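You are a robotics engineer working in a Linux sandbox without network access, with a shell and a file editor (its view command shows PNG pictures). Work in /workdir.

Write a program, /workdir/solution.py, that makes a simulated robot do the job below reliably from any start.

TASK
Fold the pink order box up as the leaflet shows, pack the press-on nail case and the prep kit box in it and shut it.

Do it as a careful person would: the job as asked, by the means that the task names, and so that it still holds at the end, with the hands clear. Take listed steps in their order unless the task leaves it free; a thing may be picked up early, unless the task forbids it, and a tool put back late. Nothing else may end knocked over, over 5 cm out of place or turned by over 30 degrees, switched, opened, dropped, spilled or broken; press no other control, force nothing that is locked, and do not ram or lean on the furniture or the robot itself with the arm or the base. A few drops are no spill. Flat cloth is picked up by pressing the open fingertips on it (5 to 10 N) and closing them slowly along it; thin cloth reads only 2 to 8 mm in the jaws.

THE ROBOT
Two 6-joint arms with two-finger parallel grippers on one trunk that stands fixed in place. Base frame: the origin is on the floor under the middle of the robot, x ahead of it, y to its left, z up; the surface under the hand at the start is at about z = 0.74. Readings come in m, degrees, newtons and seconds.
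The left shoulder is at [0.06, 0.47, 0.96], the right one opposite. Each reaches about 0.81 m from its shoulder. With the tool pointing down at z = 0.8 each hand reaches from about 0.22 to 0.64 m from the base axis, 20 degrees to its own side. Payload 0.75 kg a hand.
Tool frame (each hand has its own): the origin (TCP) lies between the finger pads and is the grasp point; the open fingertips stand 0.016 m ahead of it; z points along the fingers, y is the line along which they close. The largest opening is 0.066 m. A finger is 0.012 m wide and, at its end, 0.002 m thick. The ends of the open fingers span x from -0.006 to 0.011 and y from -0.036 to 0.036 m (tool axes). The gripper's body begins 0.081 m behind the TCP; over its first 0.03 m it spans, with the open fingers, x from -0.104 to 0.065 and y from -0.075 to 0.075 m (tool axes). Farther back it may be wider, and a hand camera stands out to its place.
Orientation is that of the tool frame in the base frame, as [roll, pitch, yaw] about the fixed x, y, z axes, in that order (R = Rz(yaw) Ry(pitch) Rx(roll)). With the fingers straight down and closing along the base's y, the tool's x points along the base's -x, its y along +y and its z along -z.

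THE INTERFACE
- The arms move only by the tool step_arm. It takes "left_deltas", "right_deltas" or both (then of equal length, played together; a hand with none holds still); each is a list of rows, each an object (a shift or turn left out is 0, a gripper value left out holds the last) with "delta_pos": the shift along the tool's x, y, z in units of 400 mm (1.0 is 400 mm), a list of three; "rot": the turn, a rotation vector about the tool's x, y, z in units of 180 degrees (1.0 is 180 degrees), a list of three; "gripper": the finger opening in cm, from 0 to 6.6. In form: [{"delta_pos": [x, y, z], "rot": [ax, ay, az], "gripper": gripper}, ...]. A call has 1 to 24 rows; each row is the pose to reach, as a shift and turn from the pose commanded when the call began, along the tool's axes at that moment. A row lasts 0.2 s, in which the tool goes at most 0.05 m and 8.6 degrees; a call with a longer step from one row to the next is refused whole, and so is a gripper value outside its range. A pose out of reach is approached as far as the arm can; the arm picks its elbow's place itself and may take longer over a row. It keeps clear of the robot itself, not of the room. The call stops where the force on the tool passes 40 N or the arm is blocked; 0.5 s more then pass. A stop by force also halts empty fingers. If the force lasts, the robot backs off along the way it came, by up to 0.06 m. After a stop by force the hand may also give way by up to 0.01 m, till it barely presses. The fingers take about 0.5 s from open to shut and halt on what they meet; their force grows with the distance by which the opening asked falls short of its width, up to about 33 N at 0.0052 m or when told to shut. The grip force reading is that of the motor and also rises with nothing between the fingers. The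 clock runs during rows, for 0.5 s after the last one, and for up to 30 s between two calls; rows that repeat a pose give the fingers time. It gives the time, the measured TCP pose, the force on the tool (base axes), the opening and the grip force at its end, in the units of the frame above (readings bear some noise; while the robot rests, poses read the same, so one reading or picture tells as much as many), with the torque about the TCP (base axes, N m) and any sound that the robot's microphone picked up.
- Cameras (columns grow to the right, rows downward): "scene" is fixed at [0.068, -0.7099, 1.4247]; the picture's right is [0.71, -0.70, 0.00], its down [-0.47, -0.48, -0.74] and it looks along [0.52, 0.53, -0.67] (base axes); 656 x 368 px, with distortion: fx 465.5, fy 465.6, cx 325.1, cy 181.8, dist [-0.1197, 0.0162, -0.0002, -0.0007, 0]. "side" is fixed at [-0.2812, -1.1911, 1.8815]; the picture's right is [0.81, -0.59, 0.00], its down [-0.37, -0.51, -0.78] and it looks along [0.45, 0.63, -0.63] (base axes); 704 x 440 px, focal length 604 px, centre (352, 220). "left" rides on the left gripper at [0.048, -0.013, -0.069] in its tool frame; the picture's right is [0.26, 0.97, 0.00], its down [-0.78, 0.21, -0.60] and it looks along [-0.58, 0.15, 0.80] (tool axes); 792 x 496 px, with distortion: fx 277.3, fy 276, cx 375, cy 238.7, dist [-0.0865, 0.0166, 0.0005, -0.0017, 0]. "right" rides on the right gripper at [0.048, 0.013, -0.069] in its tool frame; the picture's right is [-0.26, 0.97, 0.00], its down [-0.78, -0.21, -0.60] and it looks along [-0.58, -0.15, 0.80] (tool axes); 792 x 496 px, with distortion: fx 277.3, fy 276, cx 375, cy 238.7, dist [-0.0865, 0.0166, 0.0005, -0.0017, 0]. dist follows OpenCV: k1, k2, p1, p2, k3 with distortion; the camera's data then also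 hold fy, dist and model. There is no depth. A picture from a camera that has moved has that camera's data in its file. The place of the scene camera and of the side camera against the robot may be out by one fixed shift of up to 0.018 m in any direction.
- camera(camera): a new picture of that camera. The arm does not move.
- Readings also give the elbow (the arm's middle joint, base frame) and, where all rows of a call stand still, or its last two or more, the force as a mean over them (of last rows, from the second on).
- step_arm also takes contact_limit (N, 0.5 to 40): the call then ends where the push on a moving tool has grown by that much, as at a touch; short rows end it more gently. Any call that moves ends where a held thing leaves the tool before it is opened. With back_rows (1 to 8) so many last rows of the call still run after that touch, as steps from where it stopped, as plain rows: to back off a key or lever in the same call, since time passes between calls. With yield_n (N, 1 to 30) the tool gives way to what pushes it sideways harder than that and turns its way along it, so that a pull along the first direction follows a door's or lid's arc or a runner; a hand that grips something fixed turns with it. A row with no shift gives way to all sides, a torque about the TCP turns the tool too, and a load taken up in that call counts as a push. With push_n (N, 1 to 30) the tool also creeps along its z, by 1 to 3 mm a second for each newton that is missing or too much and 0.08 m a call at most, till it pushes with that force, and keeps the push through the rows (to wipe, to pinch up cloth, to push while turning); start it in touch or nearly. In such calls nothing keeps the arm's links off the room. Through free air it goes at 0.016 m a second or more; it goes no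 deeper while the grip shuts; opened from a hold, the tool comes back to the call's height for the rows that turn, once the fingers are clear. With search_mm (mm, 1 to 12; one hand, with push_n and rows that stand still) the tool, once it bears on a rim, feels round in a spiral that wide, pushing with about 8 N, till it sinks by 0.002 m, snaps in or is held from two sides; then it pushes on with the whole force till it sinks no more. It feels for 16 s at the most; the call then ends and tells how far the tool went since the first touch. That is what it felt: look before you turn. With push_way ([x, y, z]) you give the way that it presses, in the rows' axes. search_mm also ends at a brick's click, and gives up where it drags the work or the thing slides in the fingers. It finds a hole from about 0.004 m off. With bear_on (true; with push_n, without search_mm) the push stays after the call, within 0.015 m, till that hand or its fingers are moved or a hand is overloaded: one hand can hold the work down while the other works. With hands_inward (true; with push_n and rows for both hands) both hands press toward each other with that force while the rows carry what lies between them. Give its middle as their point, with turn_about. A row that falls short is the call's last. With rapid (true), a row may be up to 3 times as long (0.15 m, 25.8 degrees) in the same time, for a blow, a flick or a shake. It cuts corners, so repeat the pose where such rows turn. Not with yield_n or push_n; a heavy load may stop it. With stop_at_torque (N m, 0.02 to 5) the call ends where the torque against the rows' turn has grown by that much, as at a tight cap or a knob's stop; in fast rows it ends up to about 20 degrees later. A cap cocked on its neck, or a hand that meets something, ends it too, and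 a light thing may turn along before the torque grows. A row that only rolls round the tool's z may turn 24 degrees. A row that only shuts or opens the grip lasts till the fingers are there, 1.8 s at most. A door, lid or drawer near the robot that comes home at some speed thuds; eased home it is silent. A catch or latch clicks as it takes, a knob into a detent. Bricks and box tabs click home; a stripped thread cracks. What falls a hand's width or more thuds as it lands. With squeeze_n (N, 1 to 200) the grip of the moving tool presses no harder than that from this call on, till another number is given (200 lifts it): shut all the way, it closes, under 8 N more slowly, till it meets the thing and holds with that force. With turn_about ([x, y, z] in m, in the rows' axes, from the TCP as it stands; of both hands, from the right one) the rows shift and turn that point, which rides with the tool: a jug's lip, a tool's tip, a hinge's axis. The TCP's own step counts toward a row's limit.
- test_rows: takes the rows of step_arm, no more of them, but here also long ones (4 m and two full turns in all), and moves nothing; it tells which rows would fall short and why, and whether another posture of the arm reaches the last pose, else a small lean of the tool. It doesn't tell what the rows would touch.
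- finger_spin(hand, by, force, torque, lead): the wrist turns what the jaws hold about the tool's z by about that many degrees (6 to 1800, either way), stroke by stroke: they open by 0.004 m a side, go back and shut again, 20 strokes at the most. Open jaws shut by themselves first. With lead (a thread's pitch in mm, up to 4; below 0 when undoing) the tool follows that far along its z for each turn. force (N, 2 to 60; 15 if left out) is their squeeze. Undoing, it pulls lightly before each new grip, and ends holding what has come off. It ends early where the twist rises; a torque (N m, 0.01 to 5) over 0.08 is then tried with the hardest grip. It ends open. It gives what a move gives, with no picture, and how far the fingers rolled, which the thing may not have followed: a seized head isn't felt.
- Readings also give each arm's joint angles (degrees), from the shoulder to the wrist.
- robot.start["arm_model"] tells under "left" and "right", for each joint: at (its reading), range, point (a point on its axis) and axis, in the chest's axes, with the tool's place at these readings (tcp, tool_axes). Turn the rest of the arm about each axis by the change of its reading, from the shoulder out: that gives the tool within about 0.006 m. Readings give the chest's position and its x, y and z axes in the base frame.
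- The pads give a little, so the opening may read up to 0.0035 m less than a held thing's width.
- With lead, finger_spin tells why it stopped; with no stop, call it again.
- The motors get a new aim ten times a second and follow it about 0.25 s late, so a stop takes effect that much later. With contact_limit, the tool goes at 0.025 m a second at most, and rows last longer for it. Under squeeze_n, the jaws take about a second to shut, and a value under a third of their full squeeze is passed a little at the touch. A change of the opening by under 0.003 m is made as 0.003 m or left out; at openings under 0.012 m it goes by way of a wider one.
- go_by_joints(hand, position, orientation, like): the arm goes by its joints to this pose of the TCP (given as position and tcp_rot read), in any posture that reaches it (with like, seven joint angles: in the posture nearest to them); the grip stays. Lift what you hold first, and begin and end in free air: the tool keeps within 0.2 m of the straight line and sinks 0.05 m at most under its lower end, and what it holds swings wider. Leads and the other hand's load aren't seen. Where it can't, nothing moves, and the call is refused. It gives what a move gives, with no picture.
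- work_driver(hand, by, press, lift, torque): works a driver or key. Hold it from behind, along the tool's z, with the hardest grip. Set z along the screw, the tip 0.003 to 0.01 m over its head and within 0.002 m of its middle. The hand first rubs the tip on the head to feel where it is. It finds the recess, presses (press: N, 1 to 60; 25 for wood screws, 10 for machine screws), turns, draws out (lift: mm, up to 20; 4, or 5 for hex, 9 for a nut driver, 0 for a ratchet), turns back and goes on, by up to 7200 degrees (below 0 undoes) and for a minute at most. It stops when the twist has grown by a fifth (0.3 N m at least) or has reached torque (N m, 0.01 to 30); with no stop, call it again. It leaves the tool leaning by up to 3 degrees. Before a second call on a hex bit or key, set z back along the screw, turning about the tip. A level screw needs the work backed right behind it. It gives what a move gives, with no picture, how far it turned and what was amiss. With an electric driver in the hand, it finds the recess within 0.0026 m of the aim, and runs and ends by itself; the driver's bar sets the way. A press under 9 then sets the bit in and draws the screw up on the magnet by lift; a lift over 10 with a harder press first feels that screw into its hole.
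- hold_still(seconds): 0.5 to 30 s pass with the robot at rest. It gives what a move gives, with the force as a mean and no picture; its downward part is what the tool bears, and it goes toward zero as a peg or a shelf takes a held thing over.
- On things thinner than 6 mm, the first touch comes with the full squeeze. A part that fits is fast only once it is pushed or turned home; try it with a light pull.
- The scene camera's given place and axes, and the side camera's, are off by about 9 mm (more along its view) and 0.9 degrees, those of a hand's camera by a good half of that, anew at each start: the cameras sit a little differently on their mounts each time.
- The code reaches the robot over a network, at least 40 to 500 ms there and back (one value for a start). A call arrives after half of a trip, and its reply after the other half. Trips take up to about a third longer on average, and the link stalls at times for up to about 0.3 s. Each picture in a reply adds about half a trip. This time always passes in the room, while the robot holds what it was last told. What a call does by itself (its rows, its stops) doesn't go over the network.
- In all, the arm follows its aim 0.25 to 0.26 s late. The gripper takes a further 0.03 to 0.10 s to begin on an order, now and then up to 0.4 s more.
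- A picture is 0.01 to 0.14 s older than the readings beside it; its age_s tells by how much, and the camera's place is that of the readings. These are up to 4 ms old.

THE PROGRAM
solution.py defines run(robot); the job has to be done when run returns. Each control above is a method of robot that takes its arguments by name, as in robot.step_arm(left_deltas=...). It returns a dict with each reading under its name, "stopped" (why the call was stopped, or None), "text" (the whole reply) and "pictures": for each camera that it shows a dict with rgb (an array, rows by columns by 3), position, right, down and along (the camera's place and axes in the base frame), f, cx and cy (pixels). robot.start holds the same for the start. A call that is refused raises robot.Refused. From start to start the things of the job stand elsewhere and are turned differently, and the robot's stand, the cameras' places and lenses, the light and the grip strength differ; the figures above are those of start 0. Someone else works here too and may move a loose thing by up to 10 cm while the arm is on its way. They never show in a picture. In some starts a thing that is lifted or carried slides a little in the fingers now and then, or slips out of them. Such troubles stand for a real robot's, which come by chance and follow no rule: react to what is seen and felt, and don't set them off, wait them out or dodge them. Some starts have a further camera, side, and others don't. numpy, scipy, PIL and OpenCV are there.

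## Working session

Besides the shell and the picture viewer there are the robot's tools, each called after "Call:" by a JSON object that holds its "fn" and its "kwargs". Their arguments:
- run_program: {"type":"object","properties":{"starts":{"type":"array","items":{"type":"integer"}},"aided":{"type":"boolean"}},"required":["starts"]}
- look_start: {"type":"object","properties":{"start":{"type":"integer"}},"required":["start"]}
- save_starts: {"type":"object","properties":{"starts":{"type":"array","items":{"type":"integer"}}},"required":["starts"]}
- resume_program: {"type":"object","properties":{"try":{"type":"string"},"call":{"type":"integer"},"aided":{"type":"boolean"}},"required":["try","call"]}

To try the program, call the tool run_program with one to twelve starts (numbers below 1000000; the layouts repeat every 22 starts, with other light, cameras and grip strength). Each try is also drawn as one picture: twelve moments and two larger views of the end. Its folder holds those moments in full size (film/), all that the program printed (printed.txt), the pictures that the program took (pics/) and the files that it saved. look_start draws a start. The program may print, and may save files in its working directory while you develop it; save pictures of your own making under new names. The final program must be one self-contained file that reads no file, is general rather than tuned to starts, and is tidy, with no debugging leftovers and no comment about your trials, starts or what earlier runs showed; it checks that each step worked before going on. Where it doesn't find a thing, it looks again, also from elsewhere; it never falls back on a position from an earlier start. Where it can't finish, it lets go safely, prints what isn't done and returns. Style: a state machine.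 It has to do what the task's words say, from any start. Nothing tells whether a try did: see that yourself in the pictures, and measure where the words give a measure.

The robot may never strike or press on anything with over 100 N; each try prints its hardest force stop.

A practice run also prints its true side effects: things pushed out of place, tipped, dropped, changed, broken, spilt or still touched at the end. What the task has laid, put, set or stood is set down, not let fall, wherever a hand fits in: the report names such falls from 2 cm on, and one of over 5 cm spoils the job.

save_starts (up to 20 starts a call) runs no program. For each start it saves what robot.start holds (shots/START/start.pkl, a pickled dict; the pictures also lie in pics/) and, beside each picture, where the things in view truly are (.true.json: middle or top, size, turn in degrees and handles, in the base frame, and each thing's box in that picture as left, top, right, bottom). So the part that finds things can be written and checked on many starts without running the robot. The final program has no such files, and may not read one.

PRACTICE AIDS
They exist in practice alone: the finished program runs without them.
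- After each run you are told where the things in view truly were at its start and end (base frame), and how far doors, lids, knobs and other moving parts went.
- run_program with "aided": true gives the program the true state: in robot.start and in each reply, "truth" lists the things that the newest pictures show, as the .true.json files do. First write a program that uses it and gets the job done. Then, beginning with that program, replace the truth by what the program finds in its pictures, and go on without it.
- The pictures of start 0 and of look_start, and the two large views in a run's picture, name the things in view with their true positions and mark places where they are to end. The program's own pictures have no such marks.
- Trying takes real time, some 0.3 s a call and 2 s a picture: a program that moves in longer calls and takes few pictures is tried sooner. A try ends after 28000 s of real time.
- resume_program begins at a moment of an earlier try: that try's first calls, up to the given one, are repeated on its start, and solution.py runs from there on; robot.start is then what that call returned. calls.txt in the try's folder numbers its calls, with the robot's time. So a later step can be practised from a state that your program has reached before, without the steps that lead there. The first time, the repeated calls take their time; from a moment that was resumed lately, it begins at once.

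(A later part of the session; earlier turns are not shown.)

```bash
cd /workdir; cat src/d_arms.py
```

```text
# ---------------------------------------------------------------- the arms

FINGERTIP = np.array([3.5, 0.0, 16.0])      # midway between the fingertips, in the tool frame
WRIST = 200                                 # how far the wrist's centre lies behind the TCP
FINGERS_DOWN = np.diag([-1.0, 1.0, -1.0])
WIDE_OPEN, FULL_SQUEEZE = 66, 200
NO_FORCE = np.zeros(3)
JOINTS = [0, 1, 3, 4, 5, 6]                 # the third joint of the readings never turns
STIFFNESS = np.array([200, 265, 240, 50, 140, 10]) * 1000.0     # N mm per radian
FRICTION = np.radians([0.18, 1.08, 0.53, 0.15, 0.3, 0.15])      # how far a joint trails its aim
DROOP = np.radians([0, -0.52, 0.08, 0, 0, 0])
LEEWAY = np.radians([0.08, 0.35, 0.2, 0, 0.1, 0])               # how far the last two may be adapted

# An arm's errors: joint zeros (6), sag (3), tool place (3), camera tilt (3), base tilt (3), base place (3).
USUAL_ERRORS = np.r_[np.zeros(6), np.radians([0.2, -0.7, -0.4]), np.zeros(12)]
ERROR_SPREAD = np.r_[np.radians([0.7, 0.7, 0.9, 1.2, 1.5, 3, 0.4, 0.7, 0.4]), 1.5, 1.5, 2,
                     np.radians([0.4] * 3 + [0.25] * 3), 2, 2, 2]


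def tip(point, turn, finger=0.0):
    """The tool pose that puts a fingertip, so far along the tool's y from the middle, on the point."""
    return pose(turn, np.asarray(point, float) - turn @ (FINGERTIP + finger * Y))


def pressing(tool, force):
    return tool, -force * Z


def lean(hand, tilt, spin, heading=0):
    """Fingers down and tilted toward the other arm; the jaws close across that way at spin 0, along it at 90."""
    return about(Z, heading - 90 * hand) @ about(Y, -tilt) @ FINGERS_DOWN @ about(Z, -hand * spin)


def tool_axes(fingers, camera_side):
    z = unit(fingers)
    x = unit(camera_side - z * (camera_side @ z))
    return np.column_stack([x, np.cross(z, x), z])


class Arm:
    """One arm: where its hand really is, and what to command so that it gets where it should."""

    def __init__(self, start, hand):
        self.name = NAME[hand]
        model = start["arm_model"][self.name]
        chest = pose(np.array(start["chest axes"]).T, np.array(start["chest position"]) * 1000 - TABLE_TOP)
        self.zero, self.limits = (np.radians(np.array(model[key])[JOINTS]) for key in ("at", "range"))
        self.centres = apply(chest, np.array([model["point"][joint] for joint in JOINTS]) * 1000)
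        self.axes = unit(np.array([model["axis"][joint] for joint in JOINTS]) @ chest[:3, :3].T)
        self.tool = chest @ pose(Rotation.from_matrix(np.array(model["tool_axes"]).T).as_matrix(),
                                 np.array(model["tcp"]) * 1000)
        self.errors, self.friction, self.droop = USUAL_ERRORS, FRICTION, DROOP
        self.read(start)
        self.mount = inverse(self.reading) @ View(start["pictures"][self.name]).camera
        self.command = self.wanted = self.reading
        self.grip = WIDE_OPEN
        self.planned, self.force, self.windup, self.trend = self.joints, NO_FORCE, np.zeros(6), np.zeros(6)

    def chain(self, joints):
        """The tool's pose by the maker's model, and the joints' axes and centres."""
        frame, axes, centres = np.eye(4), [], []
        for axis, centre, angle in zip(self.axes, self.centres, joints - self.zero):
            axes.append(frame[:3, :3] @ axis)
            centres.append(apply(frame, centre))
            frame = frame @ pivot(rotation(axis * angle), centre)
        return frame @ self.tool, np.array(axes), np.array(centres)

    def jacobian(self, joints, point=np.zeros(3)):
        tool, axes, centres = self.chain(joints)
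        return np.vstack([np.cross(axes, apply(tool, point) - centres).T, axes.T])

    def read(self, reply):
        """Take in a reply; the joint angles are sharpened by the finer reading of the tool's pose."""
        turn = Rotation.from_euler("xyz", reply[self.name + "_tcp_rot"], degrees=True).as_matrix()
        self.reading = pose(turn, np.array(reply[self.name + "_position"]) * 1000 - TABLE_TOP)
        self.opening = reply[self.name + "_gripper_width"] * 1000
        joints = np.radians(np.array(reply[self.name + "_joint angles"])[JOINTS])
        weights = np.array([10, 10, 10, 1500, 1500, 1500])
        slopes = np.vstack([self.jacobian(joints) * weights[:, None], 1000 * np.eye(6)])
        misses = np.r_[offset(self.chain(joints)[0], self.reading) * weights, np.zeros(6)]
        self.joints = joints + np.linalg.lstsq(slopes, misses, rcond=None)[0]

    def actual(self, joints, errors=None):
        """The true pose of the tool at these joint readings."""
        errors = self.errors if errors is None else errors
        tool, axes, centres = self.chain(joints)
        levers = [(centres[4] - centres[1]) / 400, (centres[4] - centres[2]) / 300, tool[:3, 2]]
        sag = np.zeros(6)
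        sag[[1, 2, 4]] = errors[6:9] * np.cross(levers, axes[[1, 2, 4]])[:, 2]
        base = shift(*errors[18:21]) @ pivot(rotation(errors[15:18]), centres[1])
        return base @ self.chain(joints + errors[:6] + sag)[0] @ shift(*errors[9:12])

    def camera(self, joints, errors=None):
        errors = self.errors if errors is None else errors
        return self.actual(joints, errors) @ pivot(rotation(errors[12:15]), FINGERTIP) @ self.mount

    def solve(self, goal, joints):
        for _ in range(40):
            miss = offset(self.actual(joints), goal) * [1, 1, 1, 500, 500, 500]
            if np.abs(miss).max() < 0.03:
                break
            slopes = self.jacobian(joints) * np.array([1, 1, 1, 500, 500, 500])[:, None]
            step = slopes.T @ np.linalg.solve(slopes @ slopes.T + 5 * np.eye(6), miss)
            joints = joints + step * min(1, 0.3 / np.abs(step).max())
        return joints, np.abs(miss).max()

    def allowed(self, joints, miss):
        inside = (joints > self.limits[:, 0] + 0.02) & (joints < self.limits[:, 1] - 0.02)
        if miss > 2 or not inside.all() or joints[2] < 0.3:
            raise Setback(f"the {self.name} arm cannot reach its place")
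        return joints

    def posture(self, goal):
        """Joint angles for a pose far from the present one."""
        hanging = pose(FINGERS_DOWN, apply(goal, -WRIST * Z) - WRIST * Z)
        joints, miss = self.solve(goal, self.solve(hanging, self.zero)[0])
        return self.allowed(wrap(joints, 2 * np.pi), miss)

    def aim(self, goal, force):
        """The command under which the soft joints settle at the goal while the fingertip pushes with this force."""
        joints = self.allowed(*self.solve(goal, self.planned))
        windup = self.jacobian(joints, FINGERTIP)[:3].T @ force / STIFFNESS
        self.trend = np.clip(self.trend + (joints + windup - self.planned - self.windup) / np.radians(0.08), -1, 1)
        self.planned, self.windup, self.force = joints, windup, force
        self.wanted = self.chain(joints + windup + self.trend * self.friction + self.droop)[0]
        return self.wanted

    def adapt(self, before):
        """After a move through free air, adapt friction and droop to how far each joint fell short."""
        telling = (np.abs(self.trend) > 0.99) & ((self.joints - before) * self.trend > np.radians(0.1))
        short = np.clip((self.planned - self.joints) * telling, -0.02, 0.02) / 4
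        self.friction = np.clip(self.friction + short * self.trend, FRICTION - LEEWAY, FRICTION + LEEWAY)
        self.droop = np.clip(self.droop + short, DROOP - LEEWAY, DROOP + LEEWAY)

    def forget_plan(self):
        self.planned, self.force, self.windup, self.wanted = self.joints, NO_FORCE, np.zeros(6), self.command
        self.trend = np.clip(-self.droop / self.friction, -1, 1)

    def goal(self):
        return self.actual(self.planned)

    def hand(self):
        return self.actual(self.joints)


class Rig:
    """Both arms and the cameras."""

    def __init__(self, robot):
        self.robot = robot
        self.arms = {hand: Arm(robot.start, hand) for hand in NAME}
        self.heard = ""

    def take_in(self, reply):
        for arm in self.arms.values():
            arm.read(reply)
        self.heard += str(reply.get("heard") or "")

    def wait(self, seconds):
        self.take_in(self.robot.hold_still(seconds=seconds))

    def view(self, hand, slack=(1.5, 0.4)):
        arm = self.arms[hand]
        picture = self.robot.camera(camera=arm.name)["pictures"][arm.name]
        return View(picture, slack).moved(arm.camera(arm.joints))

    def move(self, paths, grips=None, pace=25, rest=1, squeeze=None, carrying=False):
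        """Play a list of poses, or of (pose, force) pairs, for each hand given; pace is in mm per row."""
        steps = {hand: self.subdivide(self.arms[hand], path, pace) for hand, path in paths.items()}
        rows = [{hand: self.arms[hand].command for hand in paths}]
        try:
            for index in range(max(map(len, steps.values())) + rest):
                row = {hand: self.arms[hand].aim(*own[min(index, len(own) - 1)]) for hand, own in steps.items()}
                rows += self.bridge(rows[-1], row)
        except Setback:
            for hand in paths:
                self.arms[hand].forget_plan()
            raise
        grips = {hand: grip for hand, grip in (grips or {}).items() if grip is not None}
        for hand, grip in grips.items():
            self.arms[hand].grip = grip
        self.send(rows[1:], grips, {} if squeeze is None else {"squeeze_n": squeeze}, carrying)

    @staticmethod
    def subdivide(arm, path, pace):
        steps = [(arm.goal(), arm.force)]
        for waypoint in path:
            start, first_force = steps[-1]
            end, last_force = waypoint if isinstance(waypoint, tuple) else (waypoint, NO_FORCE)
            length, angle = apart(start, end)
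            count = int(max(length / pace, angle / 6, np.linalg.norm(last_force - first_force) / 4) * 0.999) + 1
            steps += [(between(start, end, part), first_force + (last_force - first_force) * part)
                      for part in np.arange(1, count + 1) / count]
        return steps[1:]

    @staticmethod
    def bridge(first, last):
        """Rows that lead from one row to another in steps that the robot accepts."""
        count = int(max(np.max(np.divide(apart(first[hand], last[hand]), (47, 8.2))) for hand in last)) + 1
        return [{hand: between(first[hand], last[hand], part) for hand in last}
                for part in np.arange(1, count + 1) / count]

    def send(self, rows, grips, options, carrying):
        interruptions = 0
        while rows:
            call = {NAME[hand] + "_deltas": [self.delta(hand, row[hand], grips.get(hand)) for row in rows[:24]]
                    for hand in rows[0]}
            reply = self.robot.step_arm(**call, **options)
            self.take_in(reply)
            if any("out of reach" in key for key in reply):
                self.resume_control()
                raise Setback("an arm fell short of its place")
            if not reply["stopped"]:
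                for hand, command in rows[:24][-1].items():
                    self.arms[hand].command = command
                rows = rows[24:]
                continue

            # A stop sets the commands of both arms to where they stand.
            for arm in self.arms.values():
                arm.command = arm.reading
            interruptions += 1
            stop = re.search(r"row (\d+).*held thing", reply["stopped"])
            if carrying or not stop or interruptions > 4:
                for arm in self.arms.values():
                    arm.forget_plan()
                raise Setback(reply["stopped"])
            still = {hand: arm.wanted for hand, arm in self.arms.items()}
            rows = [{**still, **row} for row in rows[int(stop.group(1)) - 1:]]
            rows[:1] = self.bridge({hand: arm.command for hand, arm in self.arms.items()}, rows[0])

    def resume_control(self):
        """Command each arm outright to where it stands, when it is not known what it was last told."""
        for arm in self.arms.values():
            arm.command = arm.reading
            try:
                self.take_in(self.robot.go_by_joints(
                    hand=arm.name, position=((arm.command[:3, 3] + TABLE_TOP) / 1000).tolist(),
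                    orientation=Rotation.from_matrix(arm.command[:3, :3]).as_euler("xyz", degrees=True).tolist(),
                    like=np.insert(np.degrees(arm.joints), 2, 0).tolist()))
            except self.robot.Refused as reason:
                print(f"The {arm.name} arm goes on from its reading: {reason}")
            arm.forget_plan()

    def delta(self, hand, command, grip):
        step = inverse(self.arms[hand].command) @ command
        row = {"delta_pos": (step[:3, 3] / 400).tolist(), "rot": (rotvec(step[:3, :3]) / np.pi).tolist()}
        return row if grip is None else {**row, "gripper": float(grip) / 10}

    def travel(self, goals, height, grips=None):
        """Lift each hand to its height(hand), swing it over by its joints and lower it to its goal."""
        def raised(hand, tool):
            return shift(z=max(height(hand) - apply(tool, FINGERTIP)[2], 0)) @ tool

        bearing = {hand: self.arms[hand].goal() for hand in goals if self.arms[hand].force.any()}
        if bearing:     # jaws that open down there would drag the card along
            self.move({hand: [tool, raised(hand, tool)] for hand, tool in bearing.items()}, rest=0)
        paths = {}
        for hand, goal in goals.items():
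            arm = self.arms[hand]
            first = arm.allowed(*arm.solve(raised(hand, arm.goal()), arm.planned))
            last = arm.posture(raised(hand, goal))
            length, angle = apart(arm.actual(first), arm.actual(last))
            count = int(max(length / 38, angle / 7.5, np.degrees(np.abs(last - first).max()) / 10)) + 2
            paths[hand] = [raised(hand, arm.actual(joints)) for joints in np.linspace(first, last, count)] + [goal]
        before = {hand: self.arms[hand].joints for hand in goals}
        self.move(paths, grips, pace=42, rest=2)
        for hand in goals:
            self.arms[hand].adapt(before[hand])

    def press(self, touches, force, height, opening=0):
        """Set the fingers down at these poses with this force; return the poses where they came to bear."""
        above = {hand: shift(z=20) @ tool for hand, tool in touches.items()}
        self.travel(above, height, dict.fromkeys(touches, opening))
        self.move({hand: [tool, pressing(tool, force)] for hand, tool in touches.items()}, pace=8)
        misses = {hand: (self.arms[hand].hand() - tool)[2, 3] for hand, tool in touches.items()}
        if max(map(abs, misses.values())) > 9:
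            raise Setback("the fingers do not bear where they should")
        if max(map(abs, misses.values())) > 2.5:
            touches = {hand: shift(z=misses[hand]) @ tool for hand, tool in touches.items()}
            self.move({hand: [pressing(tool, force)] for hand, tool in touches.items()})
        return touches


class Calibration:
    """Learns the arms' errors from hand camera pictures of the flat blank."""

    def __init__(self, rig):
        self.rig = rig
        self.mounts = {hand: [] for hand in NAME}
        self.sightings = []
        self.lay = 0            # counts the places where the blank has lain

    def count(self, hand):
        return sum(sighting[0] == hand for sighting in self.sightings)

    def sight(self, hand, blank):
        """Take one more picture into account, and return the blank where it now seems to lie."""
        arm, known = self.rig.arms[hand], self.count(hand) >= 2
        view = self.rig.view(hand, (10, 3))
        mount, clarity = camera_mount(view, arm.mount, arm.opening)
        if clarity > 0.6:
            self.mounts[hand].append(mount[:3, 3])
            arm.mount = pose(mount[:3, :3], np.median(self.mounts[hand], 0))
        view = view.moved(arm.camera(arm.joints))
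        fit = resect(view, blank)
        if fit is None:
            return blank
        camera = inverse(blank.place) @ fit.views[0].camera
        if apart(view.camera @ inverse(camera), blank.place)[0] > (20 if known else 70):
            self.lay += 1
        doubt = np.linalg.inv(fit.certainty[-6:, -6:] + 1e-6 * np.eye(6)) + np.diag([0.5 ** 2] * 3 + [0.002 ** 2] * 3)
        self.sightings.append((hand, arm.joints, camera, np.linalg.inv(np.linalg.cholesky(doubt)), self.lay))
        return blank.changed(place=self.adjust()[self.lay])

    def adjust(self):
        """Fit the errors of both arms, and the places where the blank has lain, to all sightings."""
        arms, lays = self.rig.arms, {}
        for hand, joints, camera, _, lay in self.sightings:
            guess = arms[hand].camera(joints) @ inverse(camera)
            lays[lay] = *guess[:2, 3], yaw_of(guess)

        def unpack(values):
            errors = dict(zip(arms, USUAL_ERRORS + values[:42].reshape(2, 21) * ERROR_SPREAD))
            return errors, {lay: flat_pose(*row) for lay, row in zip(lays, values[42:].reshape(-1, 3))}

        def misses(values):
            errors, places = unpack(values)
            return np.concatenate([values[:42]] + [
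                weights @ offset(places[lay] @ camera, arms[hand].camera(joints, errors[hand]))
                for hand, joints, camera, weights, lay in self.sightings])

        start = [(arm.errors - USUAL_ERRORS) / ERROR_SPREAD for arm in arms.values()] + list(lays.values())
        errors, places = unpack(least_squares(misses, np.concatenate(start), method="lm", max_nfev=200).x)
        for hand, arm in arms.items():
            arm.errors = errors[hand]
        return places
```

```bash
cd /workdir; sed -n 1,400p src/e_job.py
```

```text
# ---------------------------------------------------------------- the job

class State(Enum):
    SURVEY = "find the blank"
    CLEAR_TABLE = "slide the board aside"
    FETCH_BLANK = "slide the blank between the arms"
    SIDES = "fold the sides up"
    EARS = "fold the ears in"
    FRONT_WALL = "fold the front wall up"
    INNER_WALL = "fold the inner wall down and lock it"
    BACK_WALL = "fold the back wall up and crease the flap"
    WINGS = "fold the lid's wings in"
    PACK = "pack the nail case and the prep kit box"
    SHUT = "shut the lid"
    PRESS_LID = "press the lid home"
    TIDY = "slide the board back"
    DONE = "done"


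# Where the box is worked on: the lid points ahead when both hands work at its sides, and to
# the right when one works at its front and one at its back.
AHEAD, ACROSS, SHUTTING = flat_pose(318, 0, 0), flat_pose(347, -20, -90), flat_pose(303, -112, -90)
TURNING = flat_pose(352, -10, -35)
WORK_AREA = 240         # how far to the left the table has to be clear
SEARCH_POINTS = [(370, 150), (340, 300), (440, 20), (290, 20), (470, 230), (270, 170)]
SLOTS = {CASE: (-15, 16), KIT: (38, -8)}        # place along u in the box, and how far off that the way down begins
OVERBEND = {"side": 152, "ear": 150, "wing": 158}       # how far a crease is bent so that it springs back to upright
MOST_VISITS = 15


def front_angles(wall, over):
    return {"front wall": wall, "wall top": over / 2, "inner wall": over / 2}


def front_bend(box):
    return box.angles["wall top"] + box.angles["inner wall"]


def is_locked(box):
    """Only with its inner wall down does the front wall stay upright."""
    return box.angles["front wall"] > 82


def gape(box):
    """The angle by which the lid stands open."""
    return 180 - box.angles["back wall"] - box.angles["lid"]


def back_angles(wall, lid=0, flap=0):
    return {"back wall": wall, "lid": lid, "flap": flap}


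class Job:
    """The state machine. Each state checks what the last look showed, acts, looks again and names the next state."""

    def __init__(self, robot):
        self.rig = Rig(robot)
        self.calibration = Calibration(self.rig)
        self.state = State.SURVEY
        self.visits = Counter()
        self.box = Box(flat_pose(380, -100, 0))
        self.spans = {}         # hinges that were worked on since the last look, and where they may stand
        self.viewing_height = 170
        self.unsure = False     # whether the box has to be looked at before anything else
        self.places = {}        # where the board and the loose things were last seen
        self.board_home = None
        self.packed = set()
        self.load = None
        self.extra_bend = Counter()

    def run(self):
        try:
            while self.state is not State.DONE:
                self.step()
            print("The box is folded, packed and shut.")
        except GiveUp as reason:
            self.back_off()
            states = list(State)
            print(f"Stopped: {reason}. Not done:", "; ".join(s.value for s in states[states.index(self.state):-1]))

    def step(self):
        self.visits[self.state] += 1
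        if self.visits[self.state] > MOST_VISITS:
            raise GiveUp("too many tries")
        try:
            if self.unsure:
                self.look()
            self.state = getattr(self, self.state.name.lower())()
        except Setback as reason:
            print(f"Setback while trying to {self.state.value}: {reason}")
            self.back_off()
            if self.state in (State.SURVEY, State.CLEAR_TABLE, State.FETCH_BLANK):
                self.state = State.SURVEY
            else:
                self.unsure = True

    # ------------------------------------------------------------ moving, in the box frame

    def lean(self, hand, tilt, spin=90):
        return lean(hand, tilt, spin, -90 * round(yaw_of(self.box.place) / 90))

    def on_table(self, waypoint):
        tool, force = waypoint if isinstance(waypoint, tuple) else (waypoint, NO_FORCE)
        return self.box.place @ tool, self.box.place[:3, :3] @ force

    def move(self, hand, path, grip=None, other=None, **style):
        """Move a hand along a path and, if one is given, the other hand along its own."""
        paths = {hand: path, -hand: other} if other else {hand: path}
        self.rig.move({key: list(map(self.on_table, own)) for key, own in paths.items()},
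                      {hand: grip}, **style)

    def clear_height(self, hand):
        """How high the fingertips have to be to pass over the box, but for what lies far on the other hand's side."""
        _, y, z = np.vstack(polygons_of(self.box)).T
        return max(z[hand * (y - self.box.place[1, 3]) > -75].max() + 40, 75)

    def reach(self, hand, goal, grip=None):
        self.rig.travel({hand: self.box.place @ goal}, self.clear_height, {hand: grip})

    def goal(self, hand):
        return inverse(self.box.place) @ self.rig.arms[hand].goal()

    def fingertip(self, hand, finger=0.0):
        return apply(inverse(self.box.place) @ self.rig.arms[hand].hand(), FINGERTIP + finger * Y)

    def pinch(self, hand, squeeze, widths):
        arm = self.rig.arms[hand]
        self.move(hand, [self.goal(hand)], grip=0, rest=6, squeeze=squeeze)
        if arm.opening > widths[1]:     # the jaws may be late
            self.rig.wait(2)
        if not widths[0] <= arm.opening <= widths[1]:
            raise Setback(f"the {arm.name} hand holds {arm.opening:.1f} mm")

    def let_go(self, hand, opening, distance=60):
        here = self.goal(hand)
        self.move(hand, [here], grip=opening, rest=3)
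        self.move(hand, [here @ shift(z=-distance)], rest=0)

    def hold_down(self, hand, u, v, z=0, tilt=20, spin=150, force=13):
        """Press the shut fingers on the card so that it stays while the other hand works."""
        touch = tip((u, v, z + 3.5 + 4.8 * sin(tilt)), self.lean(hand, tilt, spin))
        self.rig.press({hand: self.box.place @ touch}, force, self.clear_height)

    def retire(self, *hands, place=None):
        """Take the hands to where they are out of the way and their cameras see the box."""
        place = self.box.place if place is None else place
        x, y, _ = place[:3, 3] + (130 if self.state is State.WINGS else 35) * place[0, 0] * X
        goals = {hand: tip((x, y + 150 * hand, max(self.viewing_height, self.clear_height(hand) + 10)),
                           lean(hand, 45, 165)) for hand in hands}
        goals = {hand: goal for hand, goal in goals.items() if apart(goal, self.rig.arms[hand].goal())[0] > 25}
        if goals:
            self.rig.travel(goals, self.clear_height, dict.fromkeys(goals, WIDE_OPEN))

    def back_off(self):
        """Set down what is carried, loosen both grips and only then draw the hands back."""
        low = {hand: arm for hand, arm in self.rig.arms.items()
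               if self.load or apply(arm.hand(), FINGERTIP)[2] < self.clear_height(hand)}
        for arm in self.rig.arms.values():
            arm.forget_plan()
        try:
            if self.load:
                self.set_down()
            if low:
                grips = {hand: min(arm.opening + 14, WIDE_OPEN) for hand, arm in low.items() if arm.opening > arm.grip + 1}
                self.rig.move({hand: [arm.goal()] for hand, arm in low.items()}, grips, rest=4)
            for hand, arm in low.items():
                self.rig.move({hand: [shift(z=4) @ arm.goal(), shift(z=4) @ arm.goal() @ shift(z=-60)]}, rest=0)
        except Setback as reason:
            print(f"Setback while backing off: {reason}")
        self.load = None

    # ------------------------------------------------------------ looking

    def expect(self, angles, low=None, high=None):
        """Note where hinges that are about to be worked should come to rest."""
        for name, angle in angles.items():
            before = self.box.angles[name]
            self.spans[name] = (min(before, angle) - 10 if low is None else low,
                                max(before, angle) + 15 if high is None else high)
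        self.box = self.box.changed(angles)

    def look(self):
        self.retire(LEFT, RIGHT)
        seen = recognise_box([self.rig.view(hand) for hand in NAME], self.box, self.spans)
        self.viewing_height = min(self.viewing_height + 35, 275) if seen is None else 170
        if seen is None:
            raise Setback("the box cannot be made out")
        if is_locked(seen):
            seen = seen.changed({**front_angles(90, 180), "left front ear": 90, "right front ear": 90})
        self.box, self.spans, self.unsure = seen, {}, False

    def spot(self, kind):
        """Look at a thing from above with the left hand's camera; search for it if it is not where it was."""
        arm = self.rig.arms[LEFT]
        near, elsewhere = self.places.get(kind), iter(SEARCH_POINTS)
        for _ in range(len(SEARCH_POINTS) + 3):
            searching = near is None
            near = flat_pose(*next(elsewhere, SEARCH_POINTS[0]), 0) if searching else near
            turn = about(Z, wrap(yaw_of(near), 90 if kind is BOARD else 180) / 2) @ lean(LEFT, 0, 0)
            eye = arm.mount[:3, 3]
            sight = eye + unit(FINGERTIP + 14 * X - eye) * (325 if searching or kind is BOARD else 200)
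            self.rig.travel({LEFT: pose(turn, near[:3, 3] + kind.top * Z - turn @ sight)},
                            self.clear_height, {LEFT: WIDE_OPEN})
            views = [self.rig.view(LEFT)]
            seen = find_thing(views, kind, near[:3, 3], 150)
            if seen is not None and not searching and apart(seen, near)[0] < 20:
                self.places[kind] = seen
                for thing in set(SLOTS) - self.packed if kind is BOARD else ():
                    self.places[thing] = find_thing(views, thing, seen[:3, 3], 160)
                return seen
            near = seen
        raise Setback(f"the {kind.name} is not to be seen")

    def sight_blank(self, viewpoints):
        """Look at the flat blank with both hands from these (u, v, z, tilt, spin), mirrored for the right hand."""
        before = len(self.calibration.sightings)
        for u, v, z, tilt, spin in viewpoints:
            goals = {hand: self.box.place @ tip((u, v * hand, z), lean(hand, tilt, spin)) for hand in NAME}
            self.rig.travel(goals, self.clear_height, dict.fromkeys(NAME, WIDE_OPEN))
            for hand in NAME:
                self.box = self.calibration.sight(hand, self.box)
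        if len(self.calibration.sightings) == before:
            raise Setback("the blank is not where it should be")

    # ------------------------------------------------------------ making room

    def survey(self):
        if self.visits[self.state] == 1:
            pictures = self.rig.robot.start["pictures"]
        else:
            pictures = {name: self.rig.robot.camera(camera=name)["pictures"][name]
                        for name in ("scene", "left", "right")}
        views = [View(picture) for picture in pictures.values()]
        self.box = locate_box(views, self.box, 260, 30)
        for kind in SLOTS:
            self.places[kind] = find_thing(views, kind, np.array(SEARCH_POINTS[0]), 220)
        self.sight_blank([(-30, 190, 170, 45, 165), (-40, 190, 150, 35, 90)])
        if min(map(self.calibration.count, NAME)) < 2:
            raise Setback("the blank is not seen by both hands")
        seen = [place[:2, 3] for place in self.places.values() if place is not None]
        self.places[BOARD] = flat_pose(*np.mean(seen, 0), 0) if seen else None
        return State.CLEAR_TABLE

    def slide(self, touches, motion):
        """Press shut fingers on a flat thing and take it through this motion in the table frame."""
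        def dragging(start):
            end = motion @ start
            force = 3 * unit((end - start)[:3, 3]) - 9 * Z
            return [(start, force), (end, force), pressing(end, 9)]

        touches = self.rig.press(touches, 9, self.clear_height)
        self.rig.move({hand: dragging(start) for hand, start in touches.items()}, pace=12)

    def board_turn(self):
        return wrap(yaw_of(self.places[BOARD]) - yaw_of(self.board_home), 90)

    def slide_board(self, y):
        """Tow the board by a free spot ahead of its middle, so that it trails into the heading that it had at first."""
        board = self.places[BOARD]
        goal = flat_pose(self.board_home[0, 3], y, yaw_of(board) - self.board_turn())
        spots = np.array([(x, y, 7) for x in range(-68, 69, 4) for y in range(-68, 69, 4)], float)
        room = 82 - np.abs(spots[:, :2]).max(1)
        for kind in set(SLOTS) - self.packed:
            if self.places[kind] is not None:
                beyond = (np.abs(apply(inverse(self.places[kind]) @ board, spots)[:, :2])
                          - np.array([kind.width, kind.length]) / 2)
                room = np.minimum(room, np.linalg.norm(np.maximum(beyond, 0), axis=1) - 8)
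        ahead = 45 * unit(-apply(inverse(goal), board[:3, 3]))
        spot = spots[np.argmax(np.minimum(room, 14) - np.linalg.norm(spots - ahead, axis=1) / 8)]
        self.slide({LEFT: tip(apply(board, spot), lean(LEFT, 0, 0))}, goal @ inverse(board))
        self.places[BOARD] = goal

    def clear_table(self):
        board = self.spot(BOARD)
        if self.board_home is None:
            self.box = self.calibration.sight(LEFT, self.box)
            board = self.board_home = self.spot(BOARD)
        if board[1, 3] - BOARD.length / 2 < WORK_AREA - 15:
            self.slide_board(WORK_AREA + 105)
            return State.CLEAR_TABLE
        for kind, beside in zip(SLOTS, (125, 195)):
            place = self.spot(kind) if self.places[kind] is None else self.places[kind]
            if place[1, 3] - kind.length / 2 < WORK_AREA:
                self.pick(kind, self.spot(kind))
                self.put_aside(board[:3, 3] + beside * X + 30 * Y)
                return State.CLEAR_TABLE
        return State.FETCH_BLANK

    def fetch_blank(self):
        """The right hand drags the blank near; it takes both hands to turn it straight."""
        place = self.box.place
        x, y, yaw = *(place - AHEAD)[:2, 3], yaw_of(place)
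        if abs(x) > 8 or abs(y) > 20 or abs(yaw) > 4:
            if np.hypot(x, y) > 100:
                touches = {RIGHT: tip(apply(place, (33, 0, 5)), lean(RIGHT, 15, 150))}
            else:
                touches = {hand: place @ tip((20, 72 * hand, 5), lean(hand, 18, 150)) for hand in NAME}
            self.slide(touches, between(place, AHEAD, 1.1) @ inverse(place))      # the fingers creep by a tenth
            self.box = self.box.changed(place=AHEAD)
            self.calibration.lay += 1
            self.sight_blank([(35, 150, 170, 45, 165)])
            return State.FETCH_BLANK
        self.sight_blank([(20, 95, 150, 10, 90), (-20, 80, 55, 40, 90), (0, 125, 55, 30, 10), (60, 140, 32, 40, 90)])
        return State.SIDES

    # ------------------------------------------------------------ folding

    def lift_side(self, hand, push):
        """Push a fingertip against a flat side's cut edge and lift it by friction, till the crease keeps it up."""
        def at(point):
            return tip(point, self.lean(hand, 10), 15 * hand)

        def lifted(angle, push):
            point = bearing + card_point({name: angle}, name, 0, 144 * hand) - card_point({}, name, 0, 144 * hand)
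            return at(point), push * (inward * cos(angle) - Z * sin(angle))

        name, edge, inward = NAME[hand] + " side", 144 * hand * Y, -hand * Y
        self.reach(hand, at(edge - 12 * inward + 16 * Z), grip=30)
        self.move(hand, [at(edge - 9 * inward + 8 * Z), at(edge - 8 * inward - 2 * Z)], pace=4)
        floor = max(self.fingertip(hand, 15 * hand)[2], 1)
        touch = at(edge + 1.5 * inward + (floor - 1.5) * Z)
        self.move(hand, [touch, (touch, push * inward)], pace=4)
        depth = (self.fingertip(hand, 15 * hand) - edge) @ inward
        if depth > 3 + push / 2:
            raise Setback("the fingertip missed the card's edge")
        bearing = edge + depth * inward + floor * Z
        self.move(hand, [lifted(angle, push) for angle in np.linspace(0, 32, 9)], pace=3)
        self.move(hand, [lifted(32, 0), shift(*-18 * inward) @ lifted(32, 0)[0]], pace=6, rest=0)
        return floor

    def arc(self, hand, hinge, radius, angle, opening, tilt=45):
        """The trailing fingertip on a circle about a hinge that runs along u at the table's level."""
        point = (hinge[0], hand * (hinge[1] + radius * cos(angle)), 1.8 + radius * sin(angle))
        return tip(point, self.lean(hand, tilt), hand * opening / 2)

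    def bend_over(self, hand, hinge, radius, opening, end, dwell):
        """Push a raised panel far past upright, so that it stands upright once it has sprung back."""
        def at(angle, radius=radius):
            return self.arc(hand, hinge, radius, angle, opening, np.interp(angle, (60, 150), (36, 45)))

        self.move(hand, [at(angle) for angle in np.linspace(65, end, 9)])
        self.rig.wait(dwell)
        self.move(hand, [at(angle) for angle in np.linspace(end, 62, 7)] + [at(52, 95)], rest=0)

    def overbend(self, name):
        return min(OVERBEND[name.split()[-1]] + self.extra_bend[name], 164)

    def learn_overbend(self, name, wanted):
        """A crease that has come to rest a little short is bent farther the next time."""
        if 0 < wanted - self.box.angles[name] < 25:
            self.extra_bend[name] += 0.8 * (wanted - self.box.angles[name])

    def sides(self):
        hand = next((hand for hand in (RIGHT, LEFT) if self.box.angles[NAME[hand] + " side"] < 87.5), None)
        if hand is None:
            return State.EARS
        name, hinge = NAME[hand] + " side", (0, 85.5)
        angle = self.box.angles[name]
        push = 15 + min(self.visits[self.state] // 2, 3)
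        self.retire(hand)
        self.hold_down(-hand, 0, -14 * hand, tilt=18, force=push + 2)
        self.expect({name: 90}, low=-2)
        self.expect({NAME[hand] + ear: -22 for ear in (" front ear", " back ear")})
        if angle > 45:
            self.reach(hand, self.arc(hand, hinge, 46.5, angle - 25, 30, 36), grip=30)
        else:
            floor = 1.8
            if angle < 9:
                floor = self.lift_side(hand, push)
            else:
                self.reach(hand, self.arc(hand, hinge, 75, 15, 30, 28), grip=30)
            under = [(70, 12, 28), (66, 1, 32), (58, 1, 32), (51, 2, 32)] + [(47, a, 32) for a in (12, 25, 37, 50)]
            self.move(hand, [shift(z=floor - 1.8) @ self.arc(hand, hinge, radius, a, 30, tilt)
                             for radius, a, tilt in under], pace=6, rest=0)
        self.bend_over(hand, hinge, 46.5, 30, self.overbend(name), 20)
        self.look()
        self.learn_overbend(name, 90)
        return State.SIDES

    def carry(self, hand, places):
        """Slide the pinched box through these places."""
        grip = self.goal(hand)
        path = [between(first, last, part) @ shift(z=3) @ grip
                for first, last in zip([self.box.place] + places, places) for part in np.linspace(0, 1, 13)[1:]]
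        try:
            self.rig.move({hand: path + [places[-1] @ grip]}, carrying=True)
        finally:
            carried = self.rig.arms[hand].goal() @ inverse(grip)
            self.box = self.box.changed(place=flat_pose(*carried[:2, 3], yaw_of(carried)))

    def grip_side(self):
        upward = panel_frames(self.box.angles)["right side"][:3, :3] @ -Y
        self.retire(LEFT)
        self.reach(RIGHT, tip(self.box.point("right side", 0, -120.5), tool_axes(-upward, -X)), grip=25)
        self.pinch(RIGHT, 15, (0.8, 6))
        return self.goal(RIGHT)

    def turn_by_side(self):
```

```bash
cd /workdir; sed -n 400,790p src/e_job.py
```

```text
    def turn_by_side(self):
        """Turn the box so that its front lies at the left hand; the way keeps its ears off the robot's stand."""
        if apart(self.box.place, ACROSS)[0] > 45 or apart(self.box.place, ACROSS)[1] > 12:
            self.grip_side()
            self.carry(RIGHT, [TURNING, ACROSS] if yaw_of(self.box.place) > -30 else [ACROSS])
            self.let_go(RIGHT, 25)
            self.look()
            return True
        return False

    def open_ears(self):
        """The ears that stand out so far that they would jam their wall, each with its hand and its side."""
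        ears = [(hand, side, NAME[side] + (" front ear" if hand == LEFT else " back ear"))
                for hand in NAME for side in NAME]
        return [ear for ear in ears if self.box.angles[ear[2]] < 79.5]

    def ears(self):
        ears = self.open_ears()
        if not ears:
            return State.FRONT_WALL
        if self.turn_by_side():
            return State.EARS
        hand = ears[0][0]
        ears = [ear for ear in ears if ear[0] == hand]
        self.retire(hand)
        if is_locked(self.box):
            self.hold_down(LEFT, -63, 0, 55, tilt=35)
        else:
            self.hold_down(-hand, 155 * hand, 0)
        for ear in ears:
            self.fold_ear(*ear)
        self.look()
        for _, _, name in ears:
            self.learn_overbend(name, 85)
        return State.EARS

    def fold_ear(self, hand, side, name):
        """Pinch an ear from above and swing it in; the hand stands so that its wrist has room for the swing."""
        def at(angle):
            wall = NAME[side] + " side"
            angles = {wall: np.interp(angle, (0, 90), (self.box.angles[wall], 91.5))}
            frame, turn = (panel_frames({**angles, name: own})[name] for own in (angle, max(angle, 0)))
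            outward, upward = turn[:3, :3] @ X * -hand, turn[:3, :3] @ Y * side
            return tip(apply(frame, (-107.3 * hand, 118.5 * side, HALF_CARD)),
                       tool_axes(outward * sin(8) - upward * cos(8), outward * side))

        start, end = max(self.box.angles[name], 0), self.overbend(name)
        self.reach(hand, at(self.box.angles[name]), grip=30)
        self.expect({name: 85}, low=-35)
        self.move(hand, [at(start)], grip=14, pace=8)
        self.pinch(hand, 22, (0.8, 7))
        self.move(hand, [at(angle) for angle in np.linspace(start, end, 16)[1:]])
        self.rig.wait(5)
        self.move(hand, [at(angle) for angle in np.linspace(end, 86, 6)], rest=0)
        self.let_go(hand, 25)

    def at_front(self, u, z, tilt=0, opening=0):
        """The left hand's outer fingertip, or with no opening the middle of its jaws, before the front wall."""
        return tip((u, 0, z), lean(LEFT, tilt, 90, 90), opening / 2)

    def front_wall(self):
        """Bend the front wall up and its top and inner wall over, far enough for the jaws to take all three."""
        def under(wall, over):
            u, _, z = card_point(front_angles(wall, over), "inner wall", -172.3, 0, -HALF_CARD)
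            return self.at_front(u, z, 45, 30)

        wall = self.box.angles["front wall"]
        if wall > 28 and front_bend(self.box) > 25:
            return State.INNER_WALL
        if self.turn_by_side():
            return State.FRONT_WALL
        u, _, z = self.box.point("inner wall", -186, 0)
        entry = self.at_front(u + 14, max(z - 20, 4.5), 48, 64)
        self.retire(LEFT)
        self.expect(front_angles(42, 45), low=-2)
        grip = self.grip_side() if z < 22 else None     # with the box lifted, a finger fits under the front
        if grip is not None:
            self.move(RIGHT, [shift(z=26) @ grip], carrying=True)
        self.reach(LEFT, shift(-45, 0, 5) @ entry, grip=64)
        self.move(LEFT, [shift(-25) @ entry, entry], pace=10)
        if grip is not None:
            self.move(RIGHT, [grip], pace=12)
            self.let_go(RIGHT, 25)
        self.hold_down(RIGHT, 33, 0, tilt=15, spin=135, force=14)
        rising = [under(angle, 6 + angle / 6) for angle in np.linspace(max(wall, 18), 90, 6)]
        self.move(LEFT, rising[:1], grip=30, rest=0)
        self.move(LEFT, rising + [under(90, over) for over in (35, 50, 65, 80, 92, 100)], pace=12)
        self.rig.wait(3)
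        self.move(LEFT, [under(*angles) for angles in ((90, 80), (80, 60), (60, 50), (45, 45), (35, 35))]
                  + [self.at_front(-150, 80, 45, 30)], rest=0)
        self.look()
        return State.FRONT_WALL

    def gather_front(self):
        """Take the front wall between the jaws and draw the inner wall down against it."""
        self.retire(LEFT)
        self.hold_down(RIGHT, 105, 0, force=14)
        self.reach(LEFT, self.at_front(-175, 27, 55, 66), grip=66)
        self.expect(front_angles(90, 180), low=5, high=105)
        self.expect({NAME[side] + " front ear": 90 for side in NAME})
        gathering = [(66, (-110, 30, 55), (-85, 36, 55), (-70, 38, 55)), (60, (-70, 38, 40)), (53, (-70, 38, 25)),
                     (47, (-70, 38, 12), (-70, 34, 0)), (40, (-70, 24, 0)), (35, (-70, 6, 0)),
                     (27, (-69.5, 6, 0)), (20, (-69, 7, 0)), (9, (-68, 7, 0))]
        for opening, *places in gathering:
            self.move(LEFT, [self.at_front(*place, opening) for place in places],
                      grip=opening * (opening > 12), pace=8, rest=2, squeeze=FULL_SQUEEZE)

    def inner_wall(self):
        """Slide a light pinch down the double wall till its tabs click into the floor, and press it home."""
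        if is_locked(self.box) and "click" in self.rig.heard:
            return State.BACK_WALL
        if is_locked(self.box):
            self.reach(LEFT, self.at_front(-63.3, 19), grip=30)
        else:
            self.gather_front()
        for _ in range(3):
            for squeeze in (FULL_SQUEEZE, 5):
                self.pinch(LEFT, squeeze, (5, 13))
            self.move(LEFT, [pressing(self.goal(LEFT), 7), pressing(self.at_front(-63.3, 8), 7)], pace=2, rest=3)
            self.move(LEFT, [pressing(self.goal(LEFT), 3)], grip=24, rest=5)
            self.move(LEFT, [self.at_front(-63.3, z) for z in (9, 21)], pace=6, squeeze=FULL_SQUEEZE)
            if "click" in self.rig.heard:
                break
        self.move(LEFT, [self.at_front(-63.3, 80)], rest=0)
        if "click" in self.rig.heard:
            self.press_on_front(tip((-62.5, 0, 60), self.lean(LEFT, 0, 0)), 23)
        self.look()
        return State.INNER_WALL

    def press_on_front(self, touch, force, opening=0):
        touch = self.rig.press({LEFT: self.box.place @ touch}, 8, self.clear_height, opening)[LEFT]
        self.rig.move({LEFT: [pressing(touch, force)]}, rest=5)

    def grip_front(self, z):
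        self.reach(LEFT, self.at_front(-63.3, z), grip=35)
        self.pinch(LEFT, FULL_SQUEEZE, (5, 13))
        return self.goal(LEFT)

    def turn_by_front(self, place):
        if apart(self.box.place, place)[0] > 30 or apart(self.box.place, place)[1] > 10:
            self.retire(RIGHT, place=min(place, self.box.place, key=lambda frame: frame[1, 3]))
            self.grip_front(28)
            self.carry(LEFT, [place])
            self.let_go(LEFT, 30)
            self.look()
            return True
        return False

    def back_wall(self):
        """Take the flap between the fingers, and by it raise the back wall and then bend the flap."""
        def at(wall, lid, flap, depth=24):
            point = card_point(back_angles(wall, lid, flap), "flap", 294.5 - depth, 0)
            return tip(point, self.lean(RIGHT, min(90 - wall - lid - flap, 65)))

        wall, lid, flap = map(self.box.angles.get, back_angles(0))
        if flap > 42 and self.box.point("lid", 200, 0)[2] > 14:
            return State.WINGS
        if self.open_ears():
            return State.EARS
        if self.turn_by_front(ACROSS):
            return State.BACK_WALL
        lift = 50 * (self.box.point("flap", 270, 0)[2] < 45)     # with the box lifted, a finger fits under the flap
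        grip = self.grip_front(22)
        self.move(LEFT, [shift(z=lift) @ grip], carrying=True)
        self.reach(RIGHT, shift(z=0.9 * lift) @ at(wall, lid, flap, -30), grip=60)
        self.move(RIGHT, [shift(z=0.9 * lift) @ at(wall, lid, flap)])
        if lift:
            wall, lid, flap = max(wall, 14), 0, max(flap, 11)
            self.move(RIGHT, [shift(z=15) @ self.goal(RIGHT), at(wall, lid, flap)], other=[grip])
        self.move(LEFT, [pressing(grip, 8)], rest=0)
        self.expect(back_angles(15, 0, 55), low=-5, high=75)
        self.pinch(RIGHT, 12, (0.8, 7))
        self.move(RIGHT, [at(angle, 3, flap * (angle < 20)) for angle in np.linspace(wall, 98, 14)[1:]])
        self.rig.wait(2)
        self.move(RIGHT, [at(angle, 3, 0) for angle in np.linspace(98, 22, 10)]
                  + [at(max(2, 22 - angle / 2.5), 0, angle) for angle in np.linspace(0, 100, 13)[1:]])
        self.rig.wait(1)
        self.move(RIGHT, [at(wall, 0, flap) for wall, flap in np.linspace((2, 100), (16, 56), 6)], rest=0)
        self.let_go(RIGHT, 50, 50)
        self.let_go(LEFT, 30)
        self.look()
        return State.BACK_WALL

    def wings(self):
        """Put a finger under a wing while the lid stands off the table, hold the lid down and bend the wing over."""
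        def on_lid(wall, above=0):
            point = card_point(back_angles(wall), "lid", 170, -20 * hand, 4 + above)
            return tip(point, about(Z, -20 * hand) @ self.lean(-hand, 25, 150))

        if self.turn_by_front(AHEAD):
            return State.WINGS
        hand = next((hand for hand in NAME if self.box.angles[NAME[hand] + " wing"] < 88.5), None)
        if hand is None:
            return State.PACK
        name, hinge = NAME[hand] + " wing", (200, 81.5)
        angle, height = self.box.angles[name], self.box.point("lid", 200, 0)[2]
        wall = np.degrees(np.arcsin(height / 135))
        beside = self.arc(hand, hinge, 40, 18, 60)
        entry = shift(z=np.clip(height - 32, -8, 40)) @ beside
        self.retire(hand)
        self.reach(-hand, on_lid(wall, 15), grip=0)
        flatten = [on_lid(angle) for angle in np.linspace(wall, 0, 5)] + [pressing(on_lid(0), 13)]
        self.expect({name: 92}, low=-5)
        if angle < 40:
            self.reach(hand, shift(y=50 * hand) @ entry, grip=60)
            self.move(hand, [entry])
            self.move(-hand, flatten, other=[beside], pace=8)
            self.move(hand, [self.arc(hand, hinge, 39, 30, 60), self.arc(hand, hinge, 38, 45, 60)], pace=6, rest=0)
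            self.move(hand, [self.arc(hand, hinge, 38, 55, 34)], grip=34, rest=0)
        else:
            self.move(-hand, flatten, pace=8)
            self.reach(hand, self.arc(hand, hinge, 38, angle - 30, 34, 36), grip=34)
        self.bend_over(hand, hinge, 38, 34, self.overbend(name), 15)
        self.move(hand, [self.arc(hand, hinge, 170, 62, 34)], rest=0)
        self.move(-hand, [on_lid(angle) for angle in np.linspace(0, wall + 3, 5)], pace=12, rest=0)
        self.look()
        self.learn_overbend(name, 93)
        return State.WINGS

    # ------------------------------------------------------------ packing

    def place_in_box(self, place):
        """How far along u a thing lies, or None if it is not in the box."""
        u, v, _ = apply(inverse(self.box.place), place[:3, 3])
        return u if abs(u) < 60 and abs(v) < 80 else None

    def pack(self):
        kind = next((kind for kind in SLOTS if kind not in self.packed), None)
        if kind is None:
            return State.SHUT
        self.retire(RIGHT)
        place = self.spot(kind)
        u = self.place_in_box(place)
        if u is not None and -7 - self.visits[self.state] < u - SLOTS[kind][0] < 12:
            self.packed.add(kind)
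            return State.PACK
        self.pick(kind, place)
        self.packed.clear()     # one thing may shove the other
        self.put_in(kind)
        return State.PACK

    def pick(self, kind, place):
        u = self.place_in_box(place)
        on_board = np.abs(place - self.places[BOARD])[:2, 3].max() < 85
        ground, tilt, play = (6 * on_board, 0, 18) if u is None else (2.5, max(-0.8 * u, 0), 9)
        turn = about(Z, wrap(yaw_of(place) + 45, 180) - 45) @ about(Y, tilt) @ lean(LEFT, 0, 0)
        grasp = tip(place[:3, 3] + Z * (ground + 5 + kind.width / 2 * sin(tilt)), turn)
        self.rig.travel({LEFT: grasp @ shift(z=-35)}, self.clear_height, {LEFT: min(kind.width + play, WIDE_OPEN)})
        seen = find_thing([self.rig.view(LEFT)], kind, place[:3, 3], 40)
        if seen is None or apart(seen, place)[0] > 12:
            raise Setback(f"the {kind.name} is no longer where it was")
        self.rig.move({LEFT: [grasp]}, pace=12, rest=2)
        if (self.rig.arms[LEFT].hand() - grasp)[2, 3] > 6:
            raise Setback(f"a finger stands on the {kind.name}")
        self.pinch(LEFT, 7, (kind.width - 5, kind.width + 4))
        self.load = kind

    def put_in(self, kind):
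        """Set the thing down on its back edge, tilted, so that the front finger needs no room."""
        u, aside = SLOTS[kind]
        rest = tip((u, 0, 8.5 + kind.width / 2 * sin(16)), about(Y, 16) @ lean(LEFT, 0, 0))
        above = shift(aside, 0, 72) @ rest
        here = self.goal(LEFT)
        self.places[kind] = self.box.place @ shift(u)
        self.move(LEFT, [shift(z=(above - here)[2, 3]) @ here, above], rest=0, carrying=True)
        self.move(LEFT, [between(rest, above, 0.4), rest], pace=12, carrying=True)
        self.move(LEFT, [rest], grip=kind.width + 5, rest=3)
        self.load = None
        self.move(LEFT, [between(rest, above, 0.45), shift(z=15) @ above], pace=15, rest=0)

    def put_aside(self, point):
        rest = tip(point + 5 * Z, lean(LEFT, 0, 0))
        path = [shift(z=35) @ tool for tool in (self.rig.arms[LEFT].goal(), rest)] + [rest]
        self.rig.move({LEFT: path}, pace=18, carrying=True)
        self.load = None
        self.let_go(LEFT, WIDE_OPEN)

    def set_down(self):
        """Lower what the left hand carries until it rests on something."""
        arm = self.rig.arms[LEFT]
        while arm.opening > 30 and apply(arm.goal(), FINGERTIP)[2] > 9 and (arm.hand() - arm.goal())[2, 3] < 5:
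            self.rig.move({LEFT: [shift(z=-5) @ arm.goal()]})

    # ------------------------------------------------------------ shutting

    def shut(self):
        if gape(self.box) < 15:
            return State.PRESS_LID
        if self.turn_by_front(SHUTTING):
            return State.SHUT
        if self.box.angles["lid"] < 22:
            self.raise_lid()
        else:
            self.regain_lid()
        self.tuck_flap()
        self.look()
        return State.SHUT

    def straddle(self, lid, gap=1.0):
        """The right hand's leading fingertip on the lid, and its trailing one behind the back wall."""
        point = card_point(back_angles(89.5, lid), "lid", 178.7, 0, -HALF_CARD)
        tilt = min(62, np.degrees(np.arccos((68 + gap - point[0]) / 63.1)))
        return tip(point, self.lean(RIGHT, tilt), 31.6)

    def raise_lid(self):
        """Raise the back wall, and bend the lid most of the way over while the left hand stops the box."""
        def behind(wall, u, tilt=58, off=4.0, finger=0.0):
            return tip(card_point(back_angles(wall), "lid", u, 0, -off), self.lean(RIGHT, tilt), finger)

        wall = self.box.angles["back wall"] + self.box.angles["lid"] / 2
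        grip = self.grip_front(30)
        self.move(LEFT, [pressing(grip, 8)], rest=0)
        self.reach(RIGHT, behind(max(wall - 3, 9), 280, 55), grip=0)
        self.expect(back_angles(88, 87, 88), low=0, high=100)
        self.move(RIGHT, [behind(max(wall - 3, 9), 246, 55)]
                  + [behind(angle, np.interp(angle, (wall, 45), (236, 227))) for angle in np.linspace(wall, 95, 12)])
        self.rig.wait(2)
        self.move(RIGHT, [behind(89.5, u, 62, HALF_CARD, -1) for u in (224, 178.7)], pace=10)
        for opening in (20, 42, 64):
            self.move(RIGHT, [behind(89.5, 178.7, 62, HALF_CARD, opening / 2 - 0.4)], grip=opening)
        self.move(RIGHT, [self.straddle(lid) for lid in (4, 9, 14, 19)], pace=6)
        self.move(RIGHT, [shift(z=-4) @ self.straddle(19)], other=[grip])
        self.move(LEFT, [grip], grip=24, rest=4)
        self.move(LEFT, [self.at_front(u, z, tilt, 24)      # a push low on the front wall would tip the box
                         for u, z, tilt in ((-73, 38, 15), (-73, 48, 40), (-73, 52, 62), (-68, 52, 62))])
        self.move(RIGHT, [shift(z=drop) @ self.straddle(lid) for lid, drop in np.linspace((25, -4), (58, 0), 6)], pace=8)

    def regain_lid(self):
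        """Bring a lid over that has sprung back from an earlier try, while the left hand stops the box."""
        def on_lid(wall, lid, off=0):
            point = card_point(back_angles(wall, lid), "lid", 172, 0, -HALF_CARD - off)
            return tip(point, self.lean(RIGHT, 40), 31.6)

        wall, lid = self.box.angles["back wall"], self.box.angles["lid"]
        self.reach(LEFT, self.at_front(-85, 52, 62, 24), grip=24)
        self.move(LEFT, [self.at_front(-68, 52, 62, 24)])
        self.reach(RIGHT, on_lid(wall, lid, 18), grip=64)
        self.expect(back_angles(88, 87, 88), low=0, high=100)
        arc = np.linspace((wall, lid), (max(wall, 75), max(lid, 68)), 6)       # the fingertip need not slide on it
        self.move(RIGHT, [on_lid(*angles) for angles in arc] + [self.straddle(58)], pace=6)

    def push_flap(self, depth):
        """Push the flap in while the lid comes down, till its edge is behind the front wall."""
        def on_flap(lid, flap, off):
            return tip(card_point(back_angles(89.5, lid, flap), "flap", 275.9, 0, -3 - off), self.lean(LEFT, 55))

        self.move(LEFT, [self.at_front(-112, 110, 55), on_flap(57, 52, 14), on_flap(57, 52, 2)], grip=0)
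        for lid, flap in ((58, 68), (59, 80), (60, 92), (62, 102), (65, 106), (73, 104)):
            off = np.interp(flap, (80, 102), (0, -depth))
            self.move(RIGHT, [self.straddle(lid)], other=[on_flap(lid, flap, off)], pace=6)
        self.move(RIGHT, [self.straddle(75)], other=[on_flap(74, 90, 6)], pace=6)
        self.move(LEFT, [self.at_front(-90, 85, 55), self.at_front(-190, 110, 35)], rest=0)

    def tuck_flap(self):
        """Bring the lid down; if the flap lands on the front wall, ease the lid up and push the flap farther."""
        arm, down = self.rig.arms[RIGHT], self.straddle(89, 3)
        self.move(LEFT, [self.at_front(-105, 55, 60, 24), self.at_front(-125, 75, 55)], rest=0)
        for depth in (4, 7, 10):
            self.move(RIGHT, [self.straddle(58)], pace=6)
            self.push_flap(depth)
            self.move(RIGHT, [self.straddle(80, 3), down], pace=4, rest=10)
            if (arm.hand() - arm.goal())[2, 3] < 12:
                break
        self.move(RIGHT, [shift(4, 0, 10) @ down, shift(30, 0, 70) @ down], pace=15, rest=0)

    def press_lid(self):
        """One fingertip comes down on the lid and one on the front wall, so the lid ends flush with the wall."""
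        self.press_on_front(self.at_front(-63.5, 60, 4, 17), 12, opening=16)
        self.expect(back_angles(88, 92, 88), low=0, high=100)
        self.look()
        return State.TIDY if gape(self.box) < 6 else State.SHUT

    def tidy(self):
        """Slide the board back to where it lay, or as near to that as the box allows."""
        self.retire(RIGHT)
        x, y = self.board_home[0, 3], max(self.board_home[1, 3], self.box.place[1, 3] + 164)
        back = np.linalg.norm(self.spot(BOARD)[:2, 3] - (x, y)) < 18
        if back and abs(self.board_turn()) < 15:
            self.look()
            return State.DONE if gape(self.box) < 8 else State.SHUT
        self.slide_board(y + 120 * back)        # it takes a long way to straighten it
        return State.TIDY


def run(robot):
    Job(robot).run()
```

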